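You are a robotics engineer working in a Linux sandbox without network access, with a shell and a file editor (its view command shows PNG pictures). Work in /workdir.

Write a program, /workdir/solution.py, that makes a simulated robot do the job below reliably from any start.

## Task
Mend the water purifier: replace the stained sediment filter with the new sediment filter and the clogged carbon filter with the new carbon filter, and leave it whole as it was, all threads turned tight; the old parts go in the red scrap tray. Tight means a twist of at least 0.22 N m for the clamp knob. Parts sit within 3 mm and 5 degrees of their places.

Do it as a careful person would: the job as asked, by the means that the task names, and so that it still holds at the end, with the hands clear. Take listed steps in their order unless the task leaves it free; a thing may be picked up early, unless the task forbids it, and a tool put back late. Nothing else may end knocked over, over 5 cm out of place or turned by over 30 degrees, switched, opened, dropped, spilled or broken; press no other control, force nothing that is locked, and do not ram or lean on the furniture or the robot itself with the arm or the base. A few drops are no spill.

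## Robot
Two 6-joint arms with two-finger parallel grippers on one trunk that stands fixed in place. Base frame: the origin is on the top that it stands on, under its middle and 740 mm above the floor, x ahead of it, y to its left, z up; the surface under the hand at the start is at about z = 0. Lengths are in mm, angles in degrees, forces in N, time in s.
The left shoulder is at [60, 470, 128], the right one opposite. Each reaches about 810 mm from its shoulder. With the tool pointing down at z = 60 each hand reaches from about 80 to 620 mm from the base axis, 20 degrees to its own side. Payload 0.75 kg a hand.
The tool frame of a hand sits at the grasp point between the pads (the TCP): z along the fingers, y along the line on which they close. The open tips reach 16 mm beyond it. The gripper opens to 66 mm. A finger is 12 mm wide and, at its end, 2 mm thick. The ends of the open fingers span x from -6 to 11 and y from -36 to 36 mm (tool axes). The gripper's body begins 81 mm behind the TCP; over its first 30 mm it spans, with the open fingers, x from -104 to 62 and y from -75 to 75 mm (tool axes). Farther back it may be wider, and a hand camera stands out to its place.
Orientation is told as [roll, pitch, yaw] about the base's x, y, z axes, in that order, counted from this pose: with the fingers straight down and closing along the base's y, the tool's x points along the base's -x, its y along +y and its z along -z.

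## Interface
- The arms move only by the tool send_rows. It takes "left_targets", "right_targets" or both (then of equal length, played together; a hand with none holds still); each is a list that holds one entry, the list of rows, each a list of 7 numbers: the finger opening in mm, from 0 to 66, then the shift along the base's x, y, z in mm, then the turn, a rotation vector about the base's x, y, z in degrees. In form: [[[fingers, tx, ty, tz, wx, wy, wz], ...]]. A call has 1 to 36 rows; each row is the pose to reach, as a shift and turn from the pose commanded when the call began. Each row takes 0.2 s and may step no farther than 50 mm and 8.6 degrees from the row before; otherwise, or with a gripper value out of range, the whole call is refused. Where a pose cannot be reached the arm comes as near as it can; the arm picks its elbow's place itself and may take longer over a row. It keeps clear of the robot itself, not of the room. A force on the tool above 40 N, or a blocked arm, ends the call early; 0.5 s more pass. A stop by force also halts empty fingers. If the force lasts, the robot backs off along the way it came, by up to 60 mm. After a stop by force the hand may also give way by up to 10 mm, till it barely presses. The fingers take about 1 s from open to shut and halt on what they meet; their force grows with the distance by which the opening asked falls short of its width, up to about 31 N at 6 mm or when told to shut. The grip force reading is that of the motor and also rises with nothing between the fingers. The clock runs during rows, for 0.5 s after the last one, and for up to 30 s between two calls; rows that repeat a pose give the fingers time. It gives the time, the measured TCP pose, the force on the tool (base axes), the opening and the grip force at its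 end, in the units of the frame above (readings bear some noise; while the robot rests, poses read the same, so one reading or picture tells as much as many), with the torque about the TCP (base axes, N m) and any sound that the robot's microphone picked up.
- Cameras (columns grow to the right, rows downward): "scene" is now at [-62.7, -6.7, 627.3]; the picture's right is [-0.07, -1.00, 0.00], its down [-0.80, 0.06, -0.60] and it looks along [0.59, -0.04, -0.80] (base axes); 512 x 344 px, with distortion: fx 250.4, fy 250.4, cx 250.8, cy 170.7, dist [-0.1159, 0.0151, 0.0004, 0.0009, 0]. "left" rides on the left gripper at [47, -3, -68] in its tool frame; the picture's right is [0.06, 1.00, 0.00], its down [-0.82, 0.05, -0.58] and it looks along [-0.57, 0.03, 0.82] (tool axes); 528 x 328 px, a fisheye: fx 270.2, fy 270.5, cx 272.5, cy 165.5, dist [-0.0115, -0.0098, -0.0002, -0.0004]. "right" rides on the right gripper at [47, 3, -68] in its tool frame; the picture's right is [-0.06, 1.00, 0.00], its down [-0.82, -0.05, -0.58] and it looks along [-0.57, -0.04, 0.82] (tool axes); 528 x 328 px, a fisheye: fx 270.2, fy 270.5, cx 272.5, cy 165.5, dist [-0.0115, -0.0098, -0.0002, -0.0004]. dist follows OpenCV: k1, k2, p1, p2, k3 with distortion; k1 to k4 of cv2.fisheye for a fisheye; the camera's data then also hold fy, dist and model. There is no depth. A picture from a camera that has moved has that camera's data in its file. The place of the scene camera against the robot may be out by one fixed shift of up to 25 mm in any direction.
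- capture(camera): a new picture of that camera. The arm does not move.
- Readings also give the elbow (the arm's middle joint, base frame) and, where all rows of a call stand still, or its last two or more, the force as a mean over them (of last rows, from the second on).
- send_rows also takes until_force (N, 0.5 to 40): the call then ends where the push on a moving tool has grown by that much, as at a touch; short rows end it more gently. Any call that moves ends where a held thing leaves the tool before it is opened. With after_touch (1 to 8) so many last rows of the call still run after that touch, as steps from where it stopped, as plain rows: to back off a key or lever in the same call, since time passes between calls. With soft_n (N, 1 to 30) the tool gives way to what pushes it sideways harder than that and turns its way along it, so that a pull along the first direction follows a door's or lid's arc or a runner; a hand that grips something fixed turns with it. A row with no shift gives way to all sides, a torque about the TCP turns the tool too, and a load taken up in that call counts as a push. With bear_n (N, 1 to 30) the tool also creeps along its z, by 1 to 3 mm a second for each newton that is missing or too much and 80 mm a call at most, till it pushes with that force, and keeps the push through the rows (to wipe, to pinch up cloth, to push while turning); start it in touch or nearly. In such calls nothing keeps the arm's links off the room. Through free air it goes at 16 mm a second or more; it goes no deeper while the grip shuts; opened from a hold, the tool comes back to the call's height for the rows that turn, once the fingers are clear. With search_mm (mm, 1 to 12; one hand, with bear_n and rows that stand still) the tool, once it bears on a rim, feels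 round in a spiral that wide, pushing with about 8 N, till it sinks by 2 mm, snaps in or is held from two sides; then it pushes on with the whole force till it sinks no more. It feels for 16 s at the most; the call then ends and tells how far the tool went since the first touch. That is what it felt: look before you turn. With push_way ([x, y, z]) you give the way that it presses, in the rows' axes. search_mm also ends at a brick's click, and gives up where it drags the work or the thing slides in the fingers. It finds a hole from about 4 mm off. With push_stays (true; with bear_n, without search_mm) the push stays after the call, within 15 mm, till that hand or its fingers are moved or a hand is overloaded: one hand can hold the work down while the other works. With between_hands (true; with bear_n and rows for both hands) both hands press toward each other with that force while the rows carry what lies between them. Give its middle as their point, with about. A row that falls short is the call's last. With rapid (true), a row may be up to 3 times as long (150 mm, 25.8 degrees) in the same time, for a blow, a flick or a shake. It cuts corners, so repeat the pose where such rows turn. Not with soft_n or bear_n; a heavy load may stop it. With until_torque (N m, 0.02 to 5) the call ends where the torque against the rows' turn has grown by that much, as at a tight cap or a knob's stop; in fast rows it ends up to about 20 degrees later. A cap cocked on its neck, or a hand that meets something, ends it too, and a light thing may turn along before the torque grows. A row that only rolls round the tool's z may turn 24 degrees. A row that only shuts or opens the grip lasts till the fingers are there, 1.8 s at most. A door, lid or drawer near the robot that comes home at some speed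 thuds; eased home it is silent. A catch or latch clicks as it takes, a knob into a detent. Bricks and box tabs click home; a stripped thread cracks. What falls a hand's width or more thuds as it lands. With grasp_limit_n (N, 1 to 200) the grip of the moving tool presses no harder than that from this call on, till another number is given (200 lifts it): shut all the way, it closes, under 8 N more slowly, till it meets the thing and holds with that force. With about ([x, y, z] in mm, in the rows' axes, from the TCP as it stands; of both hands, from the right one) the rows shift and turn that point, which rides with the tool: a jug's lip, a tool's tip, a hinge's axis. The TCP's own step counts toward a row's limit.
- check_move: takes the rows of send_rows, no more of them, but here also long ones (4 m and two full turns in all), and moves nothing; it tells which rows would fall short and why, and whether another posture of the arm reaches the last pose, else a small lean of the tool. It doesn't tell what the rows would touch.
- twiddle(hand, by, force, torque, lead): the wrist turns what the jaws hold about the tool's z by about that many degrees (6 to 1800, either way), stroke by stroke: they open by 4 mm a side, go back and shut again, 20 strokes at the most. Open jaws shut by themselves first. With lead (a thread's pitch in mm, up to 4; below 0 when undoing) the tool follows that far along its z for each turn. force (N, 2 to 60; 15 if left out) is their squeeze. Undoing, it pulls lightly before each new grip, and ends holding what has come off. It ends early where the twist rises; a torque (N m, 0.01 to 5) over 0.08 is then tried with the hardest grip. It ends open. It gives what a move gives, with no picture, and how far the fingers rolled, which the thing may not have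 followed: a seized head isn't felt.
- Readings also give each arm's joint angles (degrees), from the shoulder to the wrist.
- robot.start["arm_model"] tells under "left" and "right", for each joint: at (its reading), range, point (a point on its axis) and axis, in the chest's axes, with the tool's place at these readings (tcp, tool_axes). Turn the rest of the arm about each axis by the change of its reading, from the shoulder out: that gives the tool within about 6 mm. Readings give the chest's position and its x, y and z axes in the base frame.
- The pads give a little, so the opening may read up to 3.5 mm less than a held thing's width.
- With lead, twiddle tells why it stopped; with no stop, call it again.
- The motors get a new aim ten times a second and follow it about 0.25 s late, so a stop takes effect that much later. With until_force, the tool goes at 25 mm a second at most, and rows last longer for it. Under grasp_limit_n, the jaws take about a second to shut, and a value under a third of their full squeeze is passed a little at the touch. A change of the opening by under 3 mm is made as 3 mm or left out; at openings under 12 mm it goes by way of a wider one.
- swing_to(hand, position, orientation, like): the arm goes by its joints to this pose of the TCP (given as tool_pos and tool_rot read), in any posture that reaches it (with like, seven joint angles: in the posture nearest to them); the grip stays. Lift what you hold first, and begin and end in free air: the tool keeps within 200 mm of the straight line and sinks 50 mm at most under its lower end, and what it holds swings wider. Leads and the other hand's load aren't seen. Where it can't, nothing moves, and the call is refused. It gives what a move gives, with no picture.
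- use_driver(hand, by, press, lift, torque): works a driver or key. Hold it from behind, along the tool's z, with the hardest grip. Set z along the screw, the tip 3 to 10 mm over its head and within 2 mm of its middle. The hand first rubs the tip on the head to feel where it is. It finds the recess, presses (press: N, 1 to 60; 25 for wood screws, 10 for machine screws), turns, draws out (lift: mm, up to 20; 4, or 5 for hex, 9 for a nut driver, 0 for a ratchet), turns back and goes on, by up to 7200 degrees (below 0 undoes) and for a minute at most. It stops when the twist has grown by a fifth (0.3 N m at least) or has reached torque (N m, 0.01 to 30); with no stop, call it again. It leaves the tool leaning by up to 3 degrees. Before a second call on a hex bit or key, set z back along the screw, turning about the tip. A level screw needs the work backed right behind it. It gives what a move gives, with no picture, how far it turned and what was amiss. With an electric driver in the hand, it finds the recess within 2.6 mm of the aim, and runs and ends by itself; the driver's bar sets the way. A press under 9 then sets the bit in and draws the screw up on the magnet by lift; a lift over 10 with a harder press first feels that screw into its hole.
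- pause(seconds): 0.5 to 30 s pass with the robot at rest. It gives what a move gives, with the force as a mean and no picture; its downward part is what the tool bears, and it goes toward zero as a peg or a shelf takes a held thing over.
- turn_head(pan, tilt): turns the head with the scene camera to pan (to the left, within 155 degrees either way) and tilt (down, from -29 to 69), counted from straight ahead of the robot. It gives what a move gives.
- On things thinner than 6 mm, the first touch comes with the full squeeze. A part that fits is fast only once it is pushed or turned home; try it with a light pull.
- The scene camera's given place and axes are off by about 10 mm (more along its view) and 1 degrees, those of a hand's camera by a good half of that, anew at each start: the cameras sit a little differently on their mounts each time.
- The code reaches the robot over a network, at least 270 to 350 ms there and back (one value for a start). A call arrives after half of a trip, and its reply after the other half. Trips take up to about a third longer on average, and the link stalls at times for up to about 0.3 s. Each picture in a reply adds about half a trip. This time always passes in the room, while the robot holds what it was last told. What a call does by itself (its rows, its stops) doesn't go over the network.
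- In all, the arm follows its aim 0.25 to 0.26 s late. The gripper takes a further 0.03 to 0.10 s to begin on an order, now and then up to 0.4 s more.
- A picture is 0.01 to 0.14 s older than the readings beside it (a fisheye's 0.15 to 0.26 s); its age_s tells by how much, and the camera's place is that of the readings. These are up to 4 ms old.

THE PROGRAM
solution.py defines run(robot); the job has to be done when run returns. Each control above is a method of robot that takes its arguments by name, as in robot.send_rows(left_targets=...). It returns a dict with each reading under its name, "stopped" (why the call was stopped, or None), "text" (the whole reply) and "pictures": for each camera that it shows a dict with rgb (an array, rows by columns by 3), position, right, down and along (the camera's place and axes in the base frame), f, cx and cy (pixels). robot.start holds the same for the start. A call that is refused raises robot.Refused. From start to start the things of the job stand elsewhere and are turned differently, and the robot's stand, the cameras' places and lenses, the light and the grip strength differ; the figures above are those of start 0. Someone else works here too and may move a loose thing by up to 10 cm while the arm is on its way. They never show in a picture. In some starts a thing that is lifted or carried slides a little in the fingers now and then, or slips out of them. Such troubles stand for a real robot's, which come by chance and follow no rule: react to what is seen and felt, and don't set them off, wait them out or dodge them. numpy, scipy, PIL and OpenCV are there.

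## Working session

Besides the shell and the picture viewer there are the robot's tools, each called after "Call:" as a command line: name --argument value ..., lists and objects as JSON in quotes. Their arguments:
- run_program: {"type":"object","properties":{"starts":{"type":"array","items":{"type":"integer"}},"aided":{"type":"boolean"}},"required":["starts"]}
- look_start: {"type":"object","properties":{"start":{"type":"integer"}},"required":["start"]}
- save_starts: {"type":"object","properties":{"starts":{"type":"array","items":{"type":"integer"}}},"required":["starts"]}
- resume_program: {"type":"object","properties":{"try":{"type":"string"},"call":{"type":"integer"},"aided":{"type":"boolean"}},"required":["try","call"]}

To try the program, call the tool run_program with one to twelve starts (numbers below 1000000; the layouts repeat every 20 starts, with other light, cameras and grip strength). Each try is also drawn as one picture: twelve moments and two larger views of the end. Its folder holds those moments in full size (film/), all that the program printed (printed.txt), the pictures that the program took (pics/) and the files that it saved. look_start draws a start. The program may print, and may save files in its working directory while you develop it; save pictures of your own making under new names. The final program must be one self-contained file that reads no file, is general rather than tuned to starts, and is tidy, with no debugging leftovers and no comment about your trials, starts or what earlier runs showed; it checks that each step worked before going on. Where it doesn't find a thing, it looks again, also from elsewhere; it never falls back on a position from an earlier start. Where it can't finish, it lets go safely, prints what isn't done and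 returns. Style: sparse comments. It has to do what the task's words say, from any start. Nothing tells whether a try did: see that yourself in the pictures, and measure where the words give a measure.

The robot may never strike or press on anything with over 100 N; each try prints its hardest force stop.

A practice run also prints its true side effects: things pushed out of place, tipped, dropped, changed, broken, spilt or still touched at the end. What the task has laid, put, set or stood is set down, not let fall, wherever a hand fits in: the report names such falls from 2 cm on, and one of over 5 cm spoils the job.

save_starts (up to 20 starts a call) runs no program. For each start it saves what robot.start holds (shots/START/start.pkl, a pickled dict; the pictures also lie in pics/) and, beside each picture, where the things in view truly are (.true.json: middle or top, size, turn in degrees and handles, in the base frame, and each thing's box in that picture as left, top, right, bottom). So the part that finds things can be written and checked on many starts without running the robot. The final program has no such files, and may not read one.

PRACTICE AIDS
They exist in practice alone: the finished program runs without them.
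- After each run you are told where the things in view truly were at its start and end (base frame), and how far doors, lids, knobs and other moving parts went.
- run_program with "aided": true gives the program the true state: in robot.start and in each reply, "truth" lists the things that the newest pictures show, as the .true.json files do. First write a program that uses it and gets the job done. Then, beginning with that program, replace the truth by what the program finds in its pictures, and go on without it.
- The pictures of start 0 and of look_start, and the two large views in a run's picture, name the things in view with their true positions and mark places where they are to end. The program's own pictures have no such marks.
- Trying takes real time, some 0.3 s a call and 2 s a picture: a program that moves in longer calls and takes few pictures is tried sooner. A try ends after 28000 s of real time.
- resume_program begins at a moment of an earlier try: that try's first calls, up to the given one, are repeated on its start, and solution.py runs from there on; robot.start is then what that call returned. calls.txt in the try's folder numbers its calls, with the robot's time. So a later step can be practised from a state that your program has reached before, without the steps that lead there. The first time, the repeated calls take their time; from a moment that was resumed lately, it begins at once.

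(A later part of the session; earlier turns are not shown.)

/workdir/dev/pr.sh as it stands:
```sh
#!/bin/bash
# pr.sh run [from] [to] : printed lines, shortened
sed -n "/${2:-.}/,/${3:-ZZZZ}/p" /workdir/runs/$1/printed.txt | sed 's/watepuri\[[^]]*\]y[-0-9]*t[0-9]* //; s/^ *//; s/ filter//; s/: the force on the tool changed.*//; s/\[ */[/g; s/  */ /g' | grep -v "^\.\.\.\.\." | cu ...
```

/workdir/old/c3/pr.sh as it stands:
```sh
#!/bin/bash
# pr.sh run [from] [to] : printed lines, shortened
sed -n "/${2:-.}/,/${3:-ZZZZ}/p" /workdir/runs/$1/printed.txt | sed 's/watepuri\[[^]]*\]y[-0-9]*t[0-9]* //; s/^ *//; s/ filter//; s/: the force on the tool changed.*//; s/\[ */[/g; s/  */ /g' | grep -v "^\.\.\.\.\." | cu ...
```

View /workdir/v/m.png

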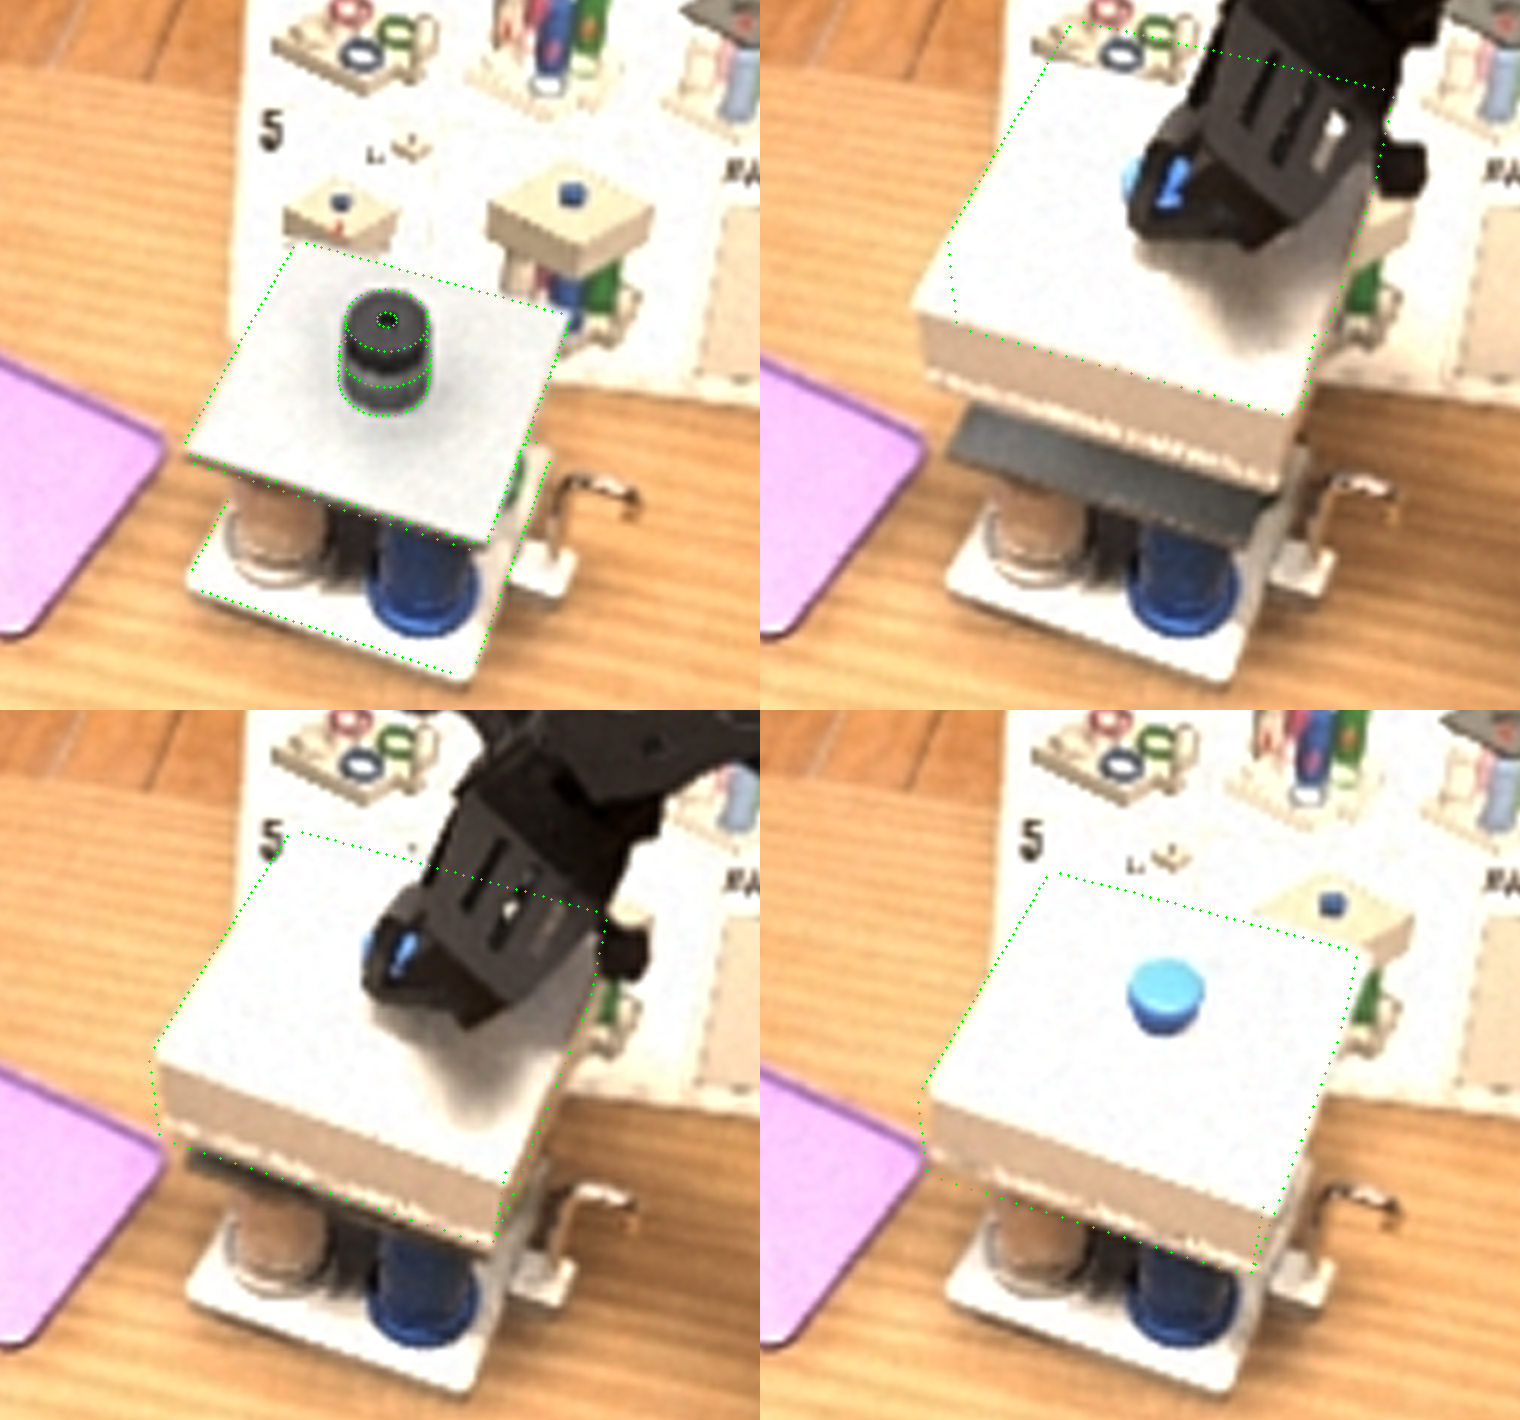

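```bash
cd /workdir && W=190 dev/pr.sh 069_start77 160 325 | grep -v choose | cut -c1-190
```

```text
SLIP 122 head at [226.2 -148.4 160. ] t=307 w 0.0
Trying to take the head off: the filter head slipped out of the fingers.
== trouble done at call 122, t=307
hunt #127 6s at [226. -148. 193.] 0.72/0.00/0.0 [224. -200. 26.] l13 | 0.71/0.00/0.0 [224. -200. 26.] l13 | 0.06/0.00/0.0 [223. -195. 17.] l168 filthead[209, -192, 31]y-44t13
hunt #127 8s at [226. -148. 193.] 1.41/0.00/0.0 [224. -200. 26.] l13 | 1.41/0.00/0.0 [224. -200. 26.] l13 | 1.41/0.00/0.0 [224. -200. 26.] l13 filthead[209, -192, 31]y-44t13
hunt #130 3s at [224. -200. 47.] 2.16/0.73/0.0 [213. -201. 28.] l13 | 2.15/0.72/0.0 [213. -201. 28.] l13 | 2.12/0.71/0.0 [213. -201. 28.] l13 filthead[209, -192, 31]y-44t13
SEARCH #130 22s head [213.2 -201.3 31. ] lean 13 filthead[209, -192, 31]y-44t13
look #134 r head ok q0.86 c0.98 0.9s [213.4 -201.3 30.7] l13 d [0.2 0.1 -0.3 -0.2 -0.1 -0. ] filthead[209, -192, 31]y-44t13
look #136 r head ok q0.76 c1.00 1.0s [216. -200.2 31. ] l13 d [1.4 2.6 -0.3 0.1 -0.9 -1.4] filthead[209, -192, 31]y-44t13
look #139 r head ok q0.81 c0.82 1.7s [216.3 -200. 31. ] l13 d [0.1 0.4 -0.2 -0.1 -0.1 -0. ] filthead[209, -192, 31]y-44t13
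look #141 r head ok q0.81 c0.76 0.5s [216.6 -199.6 31.2] l13 d [-0. 0.5 0.1 0.2 -0.1 -0.2] filthead[209, -192, 31]y-44t13
close_in #141 t360 right [214.7 -201.1 52.3] z [9.2 8.6 -55.9] q6 5.0 F [1.3 1.1 -0.4] Tz 0.00 w 59.5
seize #142 t363 right [214.6 -201.4 52.3] z [9.1 8.5 -55.9] q6 5.0 F [0.5 -1. -1.4] Tz 0.04 w 39.3
lift #143 t365 right [213.3 -204.8 67.6] z [8.7 7.5 -56.1] q6 4.7 F [-0.3 0.4 -6.3] Tz -0.07 w 39.3
carry #144 t370 right [24.9 -227.1 72. ] z [-0.5 0.1 -57.3] q6 -9.0 F [0.1 0.9 -5.5] Tz -0.07 w 38.6
inspect #145 head ok [5.4 -0.1 39.1] axis [-9.6 -0. ] at [26.1 -232.2 32.8] y-6.2 filthead[18, -227, 48]y-6t10
bear 11.0 #147 t375 right [18.8 -226.5 50.4] z [-3.5 10.3 -56.3] q6 -18.2 F [0.2 -0.2 1.8] Tz -0.04 w 38.6
bear 4.3 #148 t377 right [18.5 -226.7 43.8] z [-3.7 10.3 -56.3] q6 -18.8 F [-0.8 0.7 2.1] Tz -0.04 w 38.6
bear 1.4 #149 t379 right [18.4 -225.4 40.8] z [-3.7 10.6 -56.2] q6 -19.0 F [-1.4 -0.1 4.6] Tz -0.11 w 38.6
bear 1.3 #150 t381 right [18.4 -225.4 40.7] z [-3.6 10.6 -56.2] q6 -19.1 F [-1. -0.8 6.2] Tz -0.13 w 38.6
look #153 r head ok q0.72 c0.94 1.1s [18. -226.8] y-0.6 d [-0. -3.7] skew [-2.5 0.1] rise -3.3 filthead[10, -222, 17]y1t0
look #156 r purifier ok q0.53 c0.93 1.9s [310.4 -75.1] y0.3 d [1.8 -0.1] skew [-2.7 -0.8] rise 0.3 filthead[10, -222, 17]y1t0 clamknob[139, 70, 11]y-113t0
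== recovered done at call 156, t=393
== s3 done at call 156, t=393
look #160 r purifier ok q0.60 c0.73 1.5s [309.4 -72.7] y-90.0 d [-1. 2.4] skew [-2.4 -1. ] rise -2.5 filthead[10, -222, 17]y1t0 clamknob[139, 70, 11]y-113t0
== s4 done at call 160, t=403
PLAN 5 ('stained sediment', 60)
look #164 r purifier ok q0.59 c0.80 2.8s [309.4 -73.7] y-89.7 d [-0. -1.] skew [-2.4 -0.9] rise -2.1 filthead[10, -222, 17]y1t0 clamknob[139, 70, 11]y-113t0
look #166 r purifier ok q0.70 c0.86 5.4s [309.3 -72.8] y-90.2 d [-0. 0.9] skew [-2.4 -0.5] rise -2.4 filthead[10, -222, 17]y1t0 clamknob[139, 70, 11]y-113t0
look #168 r purifier ok q0.67 c0.81 8.7s [310. -72.4] y-90.2 d [0.7 0.4] skew [-2.5 -0.6] rise -2.3 filthead[10, -222, 17]y1t0 clamknob[139, 70, 11]y-113t0
look #172 r purifier ok q0.69 c0.80 6.7s [309.3 -72.1] y-90.5 d [-0.8 0.4] skew [-2.5 -0.6] rise -2.7 filthead[10, -222, 17]y1t0 clamknob[139, 70, 11]y-113t0
close_in #172 t458 right [268.4 -31.6 115.3] z [5.4 -5.7 -56.8] q6 -66.8 F [-0.6 -1.8 -0.8] Tz -0.08 w 65.9
seize #173 t466 right [268.8 -31.5 115.8] z [5.5 -5.7 -56.8] q6 -66.8 F [1.5 1.4 0. ] Tz 0.00 w 42.8
lift #174 t468 right [268.4 -32.7 140.4] z [5. -6.6 -56.7] q6 -67.1 F [-1.1 -2.4 -4.6] Tz -0.08 w 42.8
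DROP stained sediment
SLIP 176 stained sediment at [243.7 -3.7 61.2] t=472 w 0.0
Trying to scrap the stained sediment: the stained sediment filter slipped out of the fingers.
== trouble done at call 176, t=472
hunt #181 16s at [244. -4. 161.] 0.50/0.00/0.0 [179. -70. 19.] l90 | 0.50/0.00/0.0 [180. -70. 19.] l90 | 0.33/0.00/0.0 [183. -74. 57.] l25 staisedi[164, -62, 22]y-113t90
hunt #181 14s at [244. -4. 161.] 1.00/0.00/0.0 [180. -70. 18.] l90 | 1.00/0.00/0.0 [179. -70. 19.] l90 | 1.00/0.00/0.0 [180. -70. 18.] l90 staisedi[164, -62, 22]y-113t90
hunt #184 16s at [180. -70. 41.] 1.65/0.65/0.0 [172. -68. 22.] l90 | 1.65/0.65/0.0 [172. -68. 22.] l90 | 1.64/0.65/0.0 [172. -68. 22.] l90 staisedi[164, -62, 22]y-113t90
SEARCH #184 55s stained sediment [171.8 -67.8 22.1] lean 90 staisedi[164, -62, 22]y-113t90
look #188 r stained sediment ok q0.82 c1.00 0.9s [171.9 -67.1 22.1] l90 d [0.2 -0.6 0.1 0.1 -0.2 -0. ] staisedi[164, -62, 22]y-113t90
look #190 r stained sediment ok q0.83 c1.00 0.8s [173.1 -65.8 22.5] l91 d [-1.1 -0.9 -0.6 0.9 0.7 0.7] staisedi[164, -62, 22]y-113t90
look #193 r stained sediment ok q0.81 c1.00 0.8s [172.8 -65.7 22.5] l91 d [-0.1 -0. 0.3 -0.1 0. 0. ] staisedi[164, -62, 22]y-113t90
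look #195 r stained sediment ok q0.79 c1.00 0.3s [173. -65.7 22.5] l91 d [0. 0.1 -0.2 0.3 -0. 0. ] staisedi[164, -62, 22]y-113t90
close_in #195 t553 right [177. -67.5 39.1] z [4. -2.3 -57.1] q6 -79.7 F [-1.4 -3.7 -0.3] Tz -0.02 w 64.4
seize #196 t555 right [177.5 -67. 39.3] z [4. -2.2 -57.1] q6 -79.9 F [-1. -1.4 -0.2] Tz 0.01 w 42.8
lift #197 t557 right [176.8 -71.2 52.4] z [3.7 -3.7 -57.1] q6 -79.9 F [0.1 0.3 -5.8] Tz -0.01 w 42.8
carry #198 t563 right [259.7 -7.4 344.3] z [1.4 36.8 -43.9] q6 -30.0 F [-4.6 -7.1 -7. ] Tz 0.04 w 42.8
look #200 l stained sediment ok q0.79 c0.99 2.9s [252.7 20.4 339.1] l45 d [7. 9.3 11.7 2.1 -1.1 5.3] staisedi[253, 15, 337]y164t46
look #202 l stained sediment ok q0.78 c0.98 1.0s [254.6 20.2 339.6] l46 d [-1.2 -3. 0.2 -1.4 0.7 0. ] staisedi[253, 15, 337]y164t46
look #206 l stained sediment ok q0.82 c0.85 0.3s [256.3 20.3 339.2] l45 d [0.4 -1.7 -0.1 -0. -0.3 0.8] staisedi[254, 16, 337]y164t46
close_in #206 t585 left [256.7 51.9 368.9] z [1.1 -52.2 -23.6] q6 -54.7 F [0.5 -0.9 0.1] Tz 0.08 w 63.8
seize #207 t588 left [256.5 52.1 368.4] z [1.2 -52.1 -23.7] q6 -54.6 F [0. 0.2 -0.8] Tz -0.06 w 42.8
carry #211 t601 left [127.4 -61.2 123.7] z [-0.1 -19.3 -53.9] q6 -9.7 F [-2.4 8. 0. ] Tz 0.09 w 42.8
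inspect #212 stained sediment ok [30.9 0.3 88.2] axis [-20. -0.1] at [127.3 -61.9 30.2] y89.9 staisedi[128, -63, 78]y154t1
bear 2.8 #214 t607 left [129.7 -73.2 96.1] z [0.5 -21.4 -53.2] q6 -10.0 F [0.2 0.7 3.9] Tz 0.04 w 42.8
bear 2.8 #215 t609 left [129.7 -73.2 96.1] z [0.5 -21.4 -53.2] q6 -10.0 F [-0.4 -0.8 5.3] Tz 0.03 w 42.8
look #218 l stained sediment ok q0.81 c1.00 0.4s [131.4 -73.4] y90.1 d [0.9 4. ] skew [1.7 1.4] rise -2.2 staisedi[130, -76, 50]y154t0
look #222 r purifier ok q0.54 c0.80 4.0s [310. -70.3] y-89.7 d [0.7 1.8] skew [-2.3 -1.3] rise -2.1 filthead[10, -222, 17]y1t0 clamknob[139, 70, 11]y-113t0
== recovered done at call 222, t=625
look #226 r stained sediment ok q0.80 c1.00 0.5s [137.8 -77.7] y90.1 d [6.4 -4.2] skew [-2.3 -1.1] rise -2.3 staisedi[130, -76, 50]y154t0
look #228 r stained sediment ok q0.72 c1.00 0.5s [138.9 -78.5] y90.1 d [1.1 -0.8] skew [-2.5 -0.8] rise -3.0 staisedi[130, -76, 50]y154t0
look #231 r stained sediment ok q0.73 c1.00 0.5s [137.7 -80.3] y90.1 d [-1.3 -1.9] skew [-2.3 -0.2] rise -3.3 staisedi[130, -76, 50]y154t0
close_in #231 t651 right [138.7 -77.8 88. ] z [-0.4 -0.9 -57.3] q6 2.5 F [-1. -2. -0.2] Tz -0.01 w 63.6
seize #232 t654 right [139.5 -77.6 88.1] z [-0.1 -0.9 -57.3] q6 2.5 F [-0.2 -2.1 0.5] Tz 0.04 w 42.9
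lift #233 t656 right [139.4 -80.3 102.7] z [-0.3 -2.1 -57.3] q6 2.6 F [0.8 0.2 -5.1] Tz 0.06 w 42.9
carry #234 t661 right [298.3 -342.8 155.8] z [-0.3 0.1 -57.3] q6 5.4 F [0.2 0.3 -4.7] Tz -0.06 w 42.8
look #235 r scrap tray ok q0.91 c1.00 0.9s [351.1 -326. ] y-7.2 d [-3.9 -9.3] skew [-2.1 -0. ] rise -3.2 redscra[348, -320, 15]y-97t0
carry #236 t665 right [385.3 -297.6 129.2] z [0.5 -0. -57.3] q6 4.7 F [0.2 1.1 1.1] Tz -0.08 w 42.8
inspect #237 stained sediment ok [2. -0.2 88. ] axis [0.6 0.1] at [384.3 -298.6 41.3] y37.8 staisedi[381, -291, 93]y102t2
bear -1.5 #239 t670 right [386. -300.3 90.5] z [-0.1 0.1 -57.3] q6 3.5 F [-0.2 0. 0.9] Tz -0.08 w 42.8
bear -2.0 #240 t672 right [386.2 -300.2 90. ] z [-0. 0.2 -57.3] q6 3.5 F [-0.8 1.3 4.7] Tz -0.06 w 42.8
look #243 r stained sediment ok q0.78 c0.91 0.2s [388.6 -298.8] y37.9 d [4.2 2.1] skew [-2.3 -1.1] rise -0.5 staisedi[383, -293, 54]y102t0
== s5 done at call 243, t=677
PLAN 6 ('new sediment', 84)
look #248 l new sediment ok q0.73 c0.96 0.6s [330.7 289. ] y8.4 d [-17.2 10.6] skew [2.3 1. ] rise -0.3 newsedi[331, 284, 54]y-81t0
look #250 l new sediment ok q0.76 c0.89 0.2s [331.2 288.9] y8.4 d [0.6 -0.1] skew [2.2 1. ] rise -1.5 newsedi[331, 284, 54]y-81t0
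look #252 l new sediment ok q0.77 c0.77 0.2s [331.8 288.1] y8.4 d [0.6 -0.8] skew [2.1 0.7] rise -1.0 newsedi[331, 284, 54]y-81t0
close_in #252 t697 left [332.9 286.7 93.3] z [2.9 -2.4 -57.2] q6 -4.5 F [0.1 -0.7 0.6] Tz 0.02 w 63.8
seize #253 t700 left [332.9 286.8 93.3] z [2.9 -2.4 -57.2] q6 -4.5 F [3.2 -1.4 0.9] Tz -0.01 w 42.8
lift #254 t702 left [330.3 288.9 111.6] z [2.1 -1.8 -57.2] q6 -4.4 F [0.3 -0.1 -3.8] Tz -0.05 w 42.8
DROP new sediment
SLIP 256 new sediment at [273.7 186.6 36.4] t=707 w 0.0
Trying to fit the new sediment: the new sediment filter slipped out of the fingers.
== trouble done at call 256, t=707
hunt #261 9s at [274. 187. 137.] 0.69/0.00/0.0 [329. 253. 55.] l1 | 0.64/0.00/0.0 [362. 276. 49.] l40 | 0.54/0.00/0.0 [363. 266. 45.] l33 newsedi[311, 259, 54]y-82t0
hunt #261 15s at [274. 187. 137.] 1.37/0.00/0.0 [327. 252. 57.] l1 | 1.37/0.00/0.0 [329. 253. 55.] l1 | 1.28/0.00/0.0 [362. 276. 49.] l40 newsedi[311, 259, 54]y-82t0
hunt #264 7s at [327. 252. 108.] 1.84/0.47/0.0 [311. 261. 54.] l0 | 1.81/0.44/0.0 [311. 261. 54.] l0 | 1.80/0.43/0.0 [311. 261. 54.] l0 newsedi[311, 259, 54]y-82t0
SEARCH #264 37s new sediment [311.2 261.4 50.1] lean 0 newsedi[311, 259, 54]y-82t0
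look #268 l new sediment ok q0.79 c0.94 0.5s [310.3 261.2 50.2] l1 d [-0.9 -0.4 0. -0.2 0. -0. ] newsedi[311, 259, 54]y-82t0
look #270 l new sediment ok q0.78 c0.95 0.5s [311.7 262.4 50.1] l0 d [1.6 1.5 -0.1 0.3 -0.3 4.8] newsedi[311, 259, 54]y-82t0
look #273 l new sediment ok q0.76 c0.94 1.0s [312. 262.8 50.1] l0 d [0.3 0.2 0. -0.2 0. 3.2] newsedi[311, 259, 54]y-82t0
look #277 l new sediment ok q0.75 c0.72 0.5s [312.2 262.8 50.1] l0 d [0.4 0. 0. 0.1 -0.2 -0.9] newsedi[311, 259, 54]y-82t0
close_in #277 t778 left [314.1 259.9 91.1] z [-0.1 -0.2 -57.3] q6 1.2 F [1.1 -2.6 -1.6] Tz 0.07 w 64.4
seize #278 t781 left [314.1 260. 91.2] z [-0.1 -0.3 -57.3] q6 1.1 F [2.6 -2.5 -0.4] Tz 0.03 w 42.8
lift #279 t783 left [311.8 261.6 109.9] z [-0.8 0.1 -57.3] q6 1.1 F [1.2 -0.3 -5.3] Tz -0.05 w 42.8
carry #280 t789 left [135.9 -71.9 119.8] z [-0.1 -0.2 -57.3] q6 -6.5 F [-1.8 12.9 -3.8] Tz 0.05 w 42.8
inspect #281 new sediment ok [3.4 0.2 91. ] axis [0.1 0. ] at [135.8 -68.9 28.8] y-44.4 newsedi[134, -69, 81]y-133t0
bear -2.0 #283 t794 left [129.8 -75.8 89. ] z [0.2 -0.6 -57.3] q6 -6.6 F [0.5 -2.8 3.8] Tz 0.01 w 42.8
bear -2.0 #284 t796 left [129.7 -75.9 89.1] z [0.3 -0.6 -57.3] q6 -6.6 F [0.5 -1.8 3.3] Tz 0.03 w 42.8
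look #287 l new sediment ok q0.86 c0.83 0.4s [131.7 -70.9] y-45.1 d [1.4 2.6] skew [2.4 1. ] rise -2.5 newsedi[128, -72, 50]y-133t0
look #291 r purifier ok q0.57 c0.80 2.2s [310.2 -71.5] y-89.6 d [0.3 -1.3] skew [-2.4 -1.2] rise -2.4 filthead[10, -222, 17]y1t0 clamknob[139, 70, 11]y-113t0
== recovered done at call 291, t=811
look #295 l new sediment ok q0.84 c0.68 0.3s [128.6 -68.8] y-45.1 d [-3.1 2.1] skew [2.1 1.4] rise -3.4 newsedi[128, -72, 50]y-133t0
look #297 l new sediment ok q0.86 c0.57 0.2s [131. -70.8] y-45.1 d [2.4 -2. ] skew [2.3 1.1] rise -2.7 newsedi[128, -72, 50]y-133t0
look #301 l new sediment ok q0.85 c0.20 0.5s [131.3 -71.6] y-45.1 d [0.3 -0.8] skew [2.2 1. ] rise -2.6 newsedi[128, -72, 50]y-133t0
close_in #301 t841 left [132.2 -71.8 90.2] z [-0. -3.9 -57.2] q6 -8.4 F [0. 0.3 -0.9] Tz 0.00 w 63.8
seize #302 t843 left [132.6 -70.7 90.6] z [0.2 -3.6 -57.2] q6 -8.4 F [-1. 7.1 -1. ] Tz -0.04 w 42.8
lift #303 t845 left [132.6 -71.6 111.5] z [0.1 -3.4 -57.2] q6 -8.4 F [-0.5 7.8 -3.1] Tz -0.07 w 42.8
carry #304 t849 left [238.3 -7.4 146.3] z [2.1 -2. -57.2] q6 25.3 F [3.6 -12.1 0.3] Tz -0.09 w 42.8
look #305 l purifier FAIL q0.50 c0.83 4.0s [310.2 -71.5] y-89.6 d [0. 0.] skew [2.2 1. ] rise -2.6 filthead[10, -222, 17]y1t0 clamknob[139, 70, 11]y-113t0
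Trying to fit the new sediment: the purifier is not where it was seen.
== trouble done at call 305, t=849
lift #306 t854 left [237.9 -4.6 170.3] z [1.9 -1.6 -57.2] q6 25.3 F [-0.8 0.2 -3.8] Tz -0.06 w 42.8
carry #307 t857 left [142.6 -69.1 117.3] z [1.1 -3.5 -57.2] q6 7.3 F [1. -4.2 -3.9] Tz 0.07 w 42.8
inspect #308 new sediment ok [7.3 -0.6 89.8] axis [-4.2 0.6] at [141.9 -67.6 27.2] y-29.1 newsedi[139, -69, 77]y-117t1
bear 0.5 #310 t862 left [140.2 -70.7 90.6] z [2. -5.4 -57. ] q6 6.5 F [1.6 -9.3 4.9] Tz 0.08 w 42.8
bear 0.5 #311 t864 left [140.2 -70.8 90.6] z [2. -5.5 -57. ] q6 6.5 F [0.6 -7.4 4. ] Tz 0.10 w 42.8
look #314 l new sediment ok q0.82 c0.24 0.6s [140.9 -71. ] y-30.2 d [-0.1 1.5] skew [2.4 1. ] rise -2.6 newsedi[138, -72, 50]y-119t0
look #318 r purifier ok q0.57 c0.81 2.7s [311.6 -72.1] y-89.3 d [1.4 -0.5] skew [-2.5 -1.2] rise -2.0 filthead[10, -222, 17]y1t0 clamknob[139, 70, 11]y-113t0
== recovered done at call 318, t=880
look #322 l new sediment ok q0.85 c0.82 0.3s [138.5 -69.2] y-30.2 d [-2.4 1.9] skew [2.1 1.3] rise -3.4 newsedi[138, -72, 50]y-119t0
look #324 l new sediment ok q0.83 c0.25 0.3s [139.6 -70. ] y-30.2 d [1.1 -0.9] skew [2.1 1.2] rise -3.2 newsedi[138, -72, 50]y-119t0
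look #327 l new sediment ok q0.83 c0.26 0.2s [140.9 -69.7] y-30.2 d [1.3 0.3] skew [2.4 1.3] rise -2.8 newsedi[138, -72, 50]y-119t0
look #331 l new sediment ok q0.84 c0.37 0.2s [140.7 -70.9] y-30.2 d [-0.2 -1.2] skew [2.3 1.1] rise -2.5 newsedi[138, -72, 50]y-119t0
close_in #331 t918 left [142.5 -72.9 95.3] z [1. -4.2 -57.1] q6 6.2 F [-0.8 10.4 -1.1] Tz -0.04 w 63.8
seize #332 t921 left [142.5 -73.2 95.3] z [1. -4.2 -57.1] q6 6.2 F [-2. 6.5 0.1] Tz -0.02 w 42.8
lift #333 t923 left [142.2 -71.4 113.5] z [0.8 -3.5 -57.2] q6 6.3 F [-1.3 8. -3.5] Tz -0.05 w 42.8
carry #334 t926 left [242. -11. 149.] z [2.7 -2.9 -57.2] q6 25.1 F [3.9 -11.5 -0.9] Tz -0.08 w 42.8
look #335 l purifier ok q0.52 c0.83 2.3s [307.4 -64.2] y-85.8 d [-4.2 7.9] skew [2.6 2.3] rise -0.7 filthead[10, -222, 17]y1t0 clamknob[139, 70, 11]y-113t0
inspect #338 new sediment ok [10.5 -0.3 94.4] axis [-4.7 0.3] at [266.1 -32.2 55.2] y4.1 newsedi[265, -41, 104]y-84t2
look #338 l purifier FAIL q0.41 c0.91 0.5s [307.4 -64.2] y-85.8 d [0. 0.] skew [2.6 2.3] rise -0.7 filthead[10, -222, 17]y1t0 clamknob[139, 70, 11]y-113t0
Trying to fit the new sediment: the purifier cannot be made out.
== trouble done at call 338, t=936
lift #339 t939 left [268.1 -31. 183.2] z [3.3 -3.5 -57.1] q6 27.5 F [-5.9 11.2 -5.2] Tz 0.06 w 42.8
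carry #341 t945 left [130.7 -68.7 120.5] z [0.6 -4.1 -57.2] q6 -6.8 F [0.7 -6.2 -3.3] Tz 0.08 w 42.8
inspect #342 new sediment ok [9.7 0.2 94.9] axis [-4.4 -0. ] at [131.8 -65.7 25.1] y-44.3 newsedi[127, -73, 74]y-133t1
bear 2.1 #344 t950 left [129.4 -74.8 97.5] z [0.4 -6.5 -56.9] q6 -7.8 F [0.6 -8.2 7.6] Tz 0.05 w 42.8
bear 2.1 #345 t952 left [129.4 -74.6 97.5] z [0.4 -6.5 -56.9] q6 -7.8 F [1.9 -5.6 6.4] Tz 0.06 w 42.8
look #348 l new sediment ok q0.87 c0.42 0.5s [128.1 -80. ] y-45.1 d [-2.2 -4.2] skew [2.1 1.1] rise -2.7 newsedi[126, -81, 50]y-134t0
look #352 r purifier ok q0.55 c0.79 2.6s [311.4 -68.9] y-89.4 d [-0.2 3.1] skew [-2.3 -1.5] rise -2.0 filthead[10, -222, 17]y1t0 clamknob[139, 70, 11]y-113t0
== recovered done at call 352, t=968
look #356 l new sediment ok q0.85 c0.69 0.6s [126.1 -78.7] y-45.1 d [-2. 1.3] skew [2. 1.3] rise -2.4 newsedi[126, -81, 50]y-134t0
look #358 l new sediment ok q0.83 c0.20 0.6s [128.8 -80.5] y-45.1 d [2.7 -1.8] skew [2.2 1.1] rise -2.1 newsedi[126, -81, 50]y-134t0
look #362 l new sediment ok q0.84 c0.24 0.5s [129.3 -80.7] y-45.1 d [0.6 -0.1] skew [2.3 1. ] rise -2.6 newsedi[126, -81, 50]y-134t0
close_in #362 t998 left [129.2 -82.7 90.8] z [0.1 -3.8 -57.2] q6 -7.7 F [1. 0.6 -1. ] Tz -0.04 w 63.8
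seize #363 t1001 left [128.9 -82.7 89.8] z [0.2 -3.8 -57.2] q6 -7.7 F [0.7 -5. 0. ] Tz -0.03 w 42.8
lift #364 t1003 left [128.8 -81.3 110.8] z [0. -3.3 -57.2] q6 -7.7 F [-0.2 7.1 -4.3] Tz -0.05 w 42.8
carry #365 t1006 left [233.2 -6. 148.5] z [2.6 -2. -57.2] q6 29.3 F [3.5 -10.8 -0.6] Tz -0.12 w 42.8
look #366 l purifier ok q0.53 c0.80 1.3s [307.6 -62.6] y-85.2 d [0.2 1.6] skew [2.2 3.4] rise 3.3 filthead[10, -222, 17]y1t0 clamknob[139, 70, 11]y-113t0
inspect #369 new sediment ok [9.3 -0.5 89.1] axis [-4.2 0.4] at [266.2 -28.3 58.2] y4.8 newsedi[268, -40, 103]y-84t3
look #369 l purifier ok q0.52 c0.79 0.4s [305.5 -64.6] y-86.0 d [-2.1 -2. ] skew [2. 2.] rise -1.8 filthead[10, -222, 17]y1t0 clamknob[139, 70, 11]y-113t0
inspect #372 new sediment ok [9.2 -0.4 89.1] axis [-4.1 0.4] at [263.6 -29.5 49.8] y4.0 newsedi[264, -36, 99]y-85t1
look #372 l purifier FAIL q0.49 c0.77 0.4s [305.5 -64.6] y-86.0 d [0. 0.] skew [2. 2.] rise -1.8 filthead[10, -222, 17]y1t0 clamknob[139, 70, 11]y-113t0
Trying to fit the new sediment: the purifier cannot be made out.
== trouble done at call 372, t=1025
lift #373 t1028 left [266.2 -32.2 173.2] z [3.2 -2.5 -57.2] q6 27.3 F [-1.9 6.2 -1.6] Tz -0.02 w 42.8
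carry #375 t1034 left [130.3 -71.1 115.9] z [0.8 -4.4 -57.1] q6 -7.0 F [2.4 -13.4 -0.6] Tz 0.10 w 42.8
inspect #376 new sediment ok [8.8 -0.2 89.5] axis [-4. 0.3] at [131.3 -69.2 26. ] y-44.4 newsedi[129, -74, 76]y-133t2
bear 1.1 #378 t1039 left [128.9 -72.8 91. ] z [0.7 -5.7 -57. ] q6 -7.7 F [0.9 -7.9 10. ] Tz 0.07 w 42.8
bear 1.1 #379 t1041 left [128.8 -72.8 91. ] z [0.6 -5.7 -57. ] q6 -7.8 F [1.1 -3.9 3.8] Tz 0.10 w 42.8
look #382 l new sediment ok q0.83 c0.15 0.3s [130.5 -75.4] y-45.0 d [0.9 -2.5] skew [2.1 1. ] rise -2.7 newsedi[128, -76, 50]y-134t0
look #386 r purifier ok q0.56 c0.79 2.4s [313. -74.] y-89.1 d [1.6 -5.1] skew [-2.8 -1. ] rise -2.2 filthead[10, -222, 17]y1t0 clamknob[139, 70, 11]y-113t0
== recovered done at call 386, t=1057
look #390 l new sediment ok q0.81 c0.68 0.3s [129. -74.1] y-45.0 d [-1.6 1.3] skew [2.1 1.3] rise -2.2 newsedi[128, -76, 50]y-134t0
look #392 l new sediment ok q0.83 c0.63 0.2s [131. -74.7] y-45.0 d [2.1 -0.6] skew [2.3 1.2] rise -2.1 newsedi[128, -76, 50]y-134t0
look #394 l new sediment ok q0.87 c0.47 0.3s [131.1 -76.2] y-45.0 d [0.1 -1.5] skew [2.2 0.9] rise -2.4 newsedi[128, -76, 50]y-134t0
look #398 l new sediment ok q0.86 c0.31 0.4s [131. -75.7] y-45.0 d [-0.1 0.5] skew [2.2 1. ] rise -2.5 newsedi[128, -76, 50]y-134t0
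close_in #398 t1091 left [128.9 -77.5 91.1] z [-0.1 -3.7 -57.2] q6 -7.7 F [-1.1 7. -2.8] Tz 0.01 w 63.8
seize #399 t1094 left [129. -78.7 91.4] z [-0.1 -4.1 -57.2] q6 -7.7 F [0.7 -9.9 3.5] Tz -0.04 w 42.8
lift #400 t1096 left [129.1 -77.7 111.5] z [-0.2 -3.6 -57.2] q6 -7.7 F [-2.3 8. -3.3] Tz 0.01 w 42.8
carry #401 t1100 left [232.8 -5.8 148.5] z [2.4 -2.3 -57.2] q6 29.1 F [3. -10.5 -0.1] Tz -0.06 w 42.8
look #402 l purifier ok q0.57 c0.86 3.6s [306.7 -64.4] y-85.6 d [1.2 0.2] skew [2.3 2.7] rise 0.9 filthead[10, -222, 17]y1t0 clamknob[139, 70, 11]y-113t0
inspect #405 new sediment ok [9.7 -0.7 93.8] axis [-4.2 0.7] at [265.4 -32.5 44.9] y4.1 newsedi[266, -42, 92]y-85t2
look #405 l purifier FAIL q0.48 c0.68 0.3s [306.7 -64.4] y-85.6 d [0. 0.] skew [2.3 2.7] rise 0.9 filthead[10, -222, 17]y1t0 clamknob[139, 70, 11]y-113t0
Trying to fit the new sediment: the purifier cannot be made out.
== trouble done at call 405, t=1110
lift #406 t1113 left [268. -32.9 177.1] z [3.2 -3. -57.1] q6 27.5 F [-3.7 11.8 -5.3] Tz 0.00 w 42.8
carry #408 t1119 left [131.2 -70.9 117.8] z [0.9 -3.6 -57.2] q6 -6.7 F [1.3 -1.8 -4.1] Tz 0.13 w 42.8
inspect #409 new sediment ok [9.1 -0.3 94.4] axis [-4.1 0.3] at [132.3 -67.7 23.1] y-44.2 newsedi[130, -76, 70]y-133t1
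bear 3.8 #411 t1124 left [129.3 -72.7 98.6] z [0.7 -5.5 -57. ] q6 -7.9 F [2.1 -8.8 4.4] Tz 0.10 w 42.8
bear 3.8 #412 t1126 left [129.2 -72.8 98.6] z [0.7 -5.5 -57. ] q6 -8.1 F [1.9 -8.8 4.8] Tz 0.10 w 42.8
look #415 l new sediment ok q0.86 c0.44 0.3s [130. -80.8] y-45.4 d [-0. -7.9] skew [2.1 1.1] rise -2.8 newsedi[128, -82, 50]y-135t0
look #419 r purifier ok q0.58 c0.81 2.7s [310.3 -70. ] y-89.4 d [-2.6 4.1] skew [-2.2 -1.3] rise -1.8 filthead[10, -222, 17]y1t0 clamknob[139, 70, 11]y-113t0
== recovered done at call 419, t=1142
look #423 l new sediment ok q0.85 c0.68 0.4s [128.8 -79.2] y-45.4 d [-1.2 1.6] skew [2.2 1.3] rise -3.3 newsedi[128, -82, 50]y-135t0
look #425 l new sediment ok q0.82 c0.26 0.2s [130.6 -80.7] y-45.4 d [1.8 -1.5] skew [2.3 1.1] rise -2.6 newsedi[128, -82, 50]y-135t0
look #428 l new sediment ok q0.80 c0.17 0.3s [130.6 -80.6] y-45.4 d [-0.1 0.1] skew [2.2 1.2] rise -2.6 newsedi[128, -82, 50]y-135t0
look #431 l new sediment ok q0.86 c0.14 0.2s [130.9 -80.8] y-45.4 d [0.4 -0.2] skew [2.3 1.1] rise -2.7 newsedi[128, -82, 50]y-135t0
close_in #431 t1178 left [132.1 -82.3 92.4] z [1. -4.1 -57.1] q6 7.2 F [-1.9 9.5 -1. ] Tz 0.03 w 63.8
seize #432 t1180 left [132.3 -83.6 93.8] z [1.1 -4.4 -57.1] q6 7.2 F [-0.5 1.5 1. ] Tz -0.05 w 42.8
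lift #433 t1182 left [132.3 -82.6 114.9] z [1.1 -4.1 -57.1] q6 7.2 F [-1.3 10.7 -3.6] Tz -0.04 w 42.8
carry #434 t1186 left [233.7 -6.3 146.5] z [2.9 -2.2 -57.2] q6 30.0 F [3.8 -11.8 -0.5] Tz -0.09 w 42.8
look #435 l purifier ok q0.54 c0.79 2.6s [307.4 -62.7] y-85.9 d [0.7 1.7] skew [2.5 3.1] rise 1.2 filthead[10, -222, 17]y1t0 clamknob[139, 70, 11]y-113t0
inspect #438 new sediment ok [8.8 -0.6 93. ] axis [-4.2 0.4] at [267. -30.2 49.8] y-10.9 newsedi[267, -41, 97]y-100t2
look #438 l purifier FAIL q0.50 c0.70 0.4s [307.4 -62.7] y-85.9 d [0. 0.] skew [2.5 3.1] rise 1.2 filthead[10, -222, 17]y1t0 clamknob[139, 70, 11]y-113t0
Trying to fit the new sediment: the purifier cannot be made out.
GAVE UP fit the new sediment
lift #439 t1198 left [269. -31.6 177.9] z [3.4 -3.5 -57.1] q6 27.2 F [-4.3 12.2 -5.7] Tz -0.04 w 42.8
carry #441 t1204 left [128.6 -69.4 119.5] z [0.7 -3.9 -57.2] q6 -6.8 F [1.4 -7.2 -2.2] Tz 0.11 w 42.8
inspect #442 new sediment ok [8.8 -0.5 93.3] axis [-4.3 0.4] at [129.2 -66.9 25.8] y-59.4 newsedi[126, -77, 73]y-149t2
bear 4.1 #444 t1210 left [127.1 -72.2 97.7] z [0.5 -5.7 -57. ] q6 -7.9 F [0.4 -5.8 2.8] Tz 0.11 w 42.8
bear 4.1 #445 t1212 left [127. -72.3 97.7] z [0.5 -5.7 -57. ] q6 -7.9 F [1.4 -5.4 4.3] Tz 0.08 w 42.8
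look #448 l new sediment ok q0.87 c0.43 0.4s [127.4 -81.5] y-60.2 d [-0. -8.6] skew [2.2 1.2] rise -2.6 newsedi[125, -83, 50]y-150t0
```

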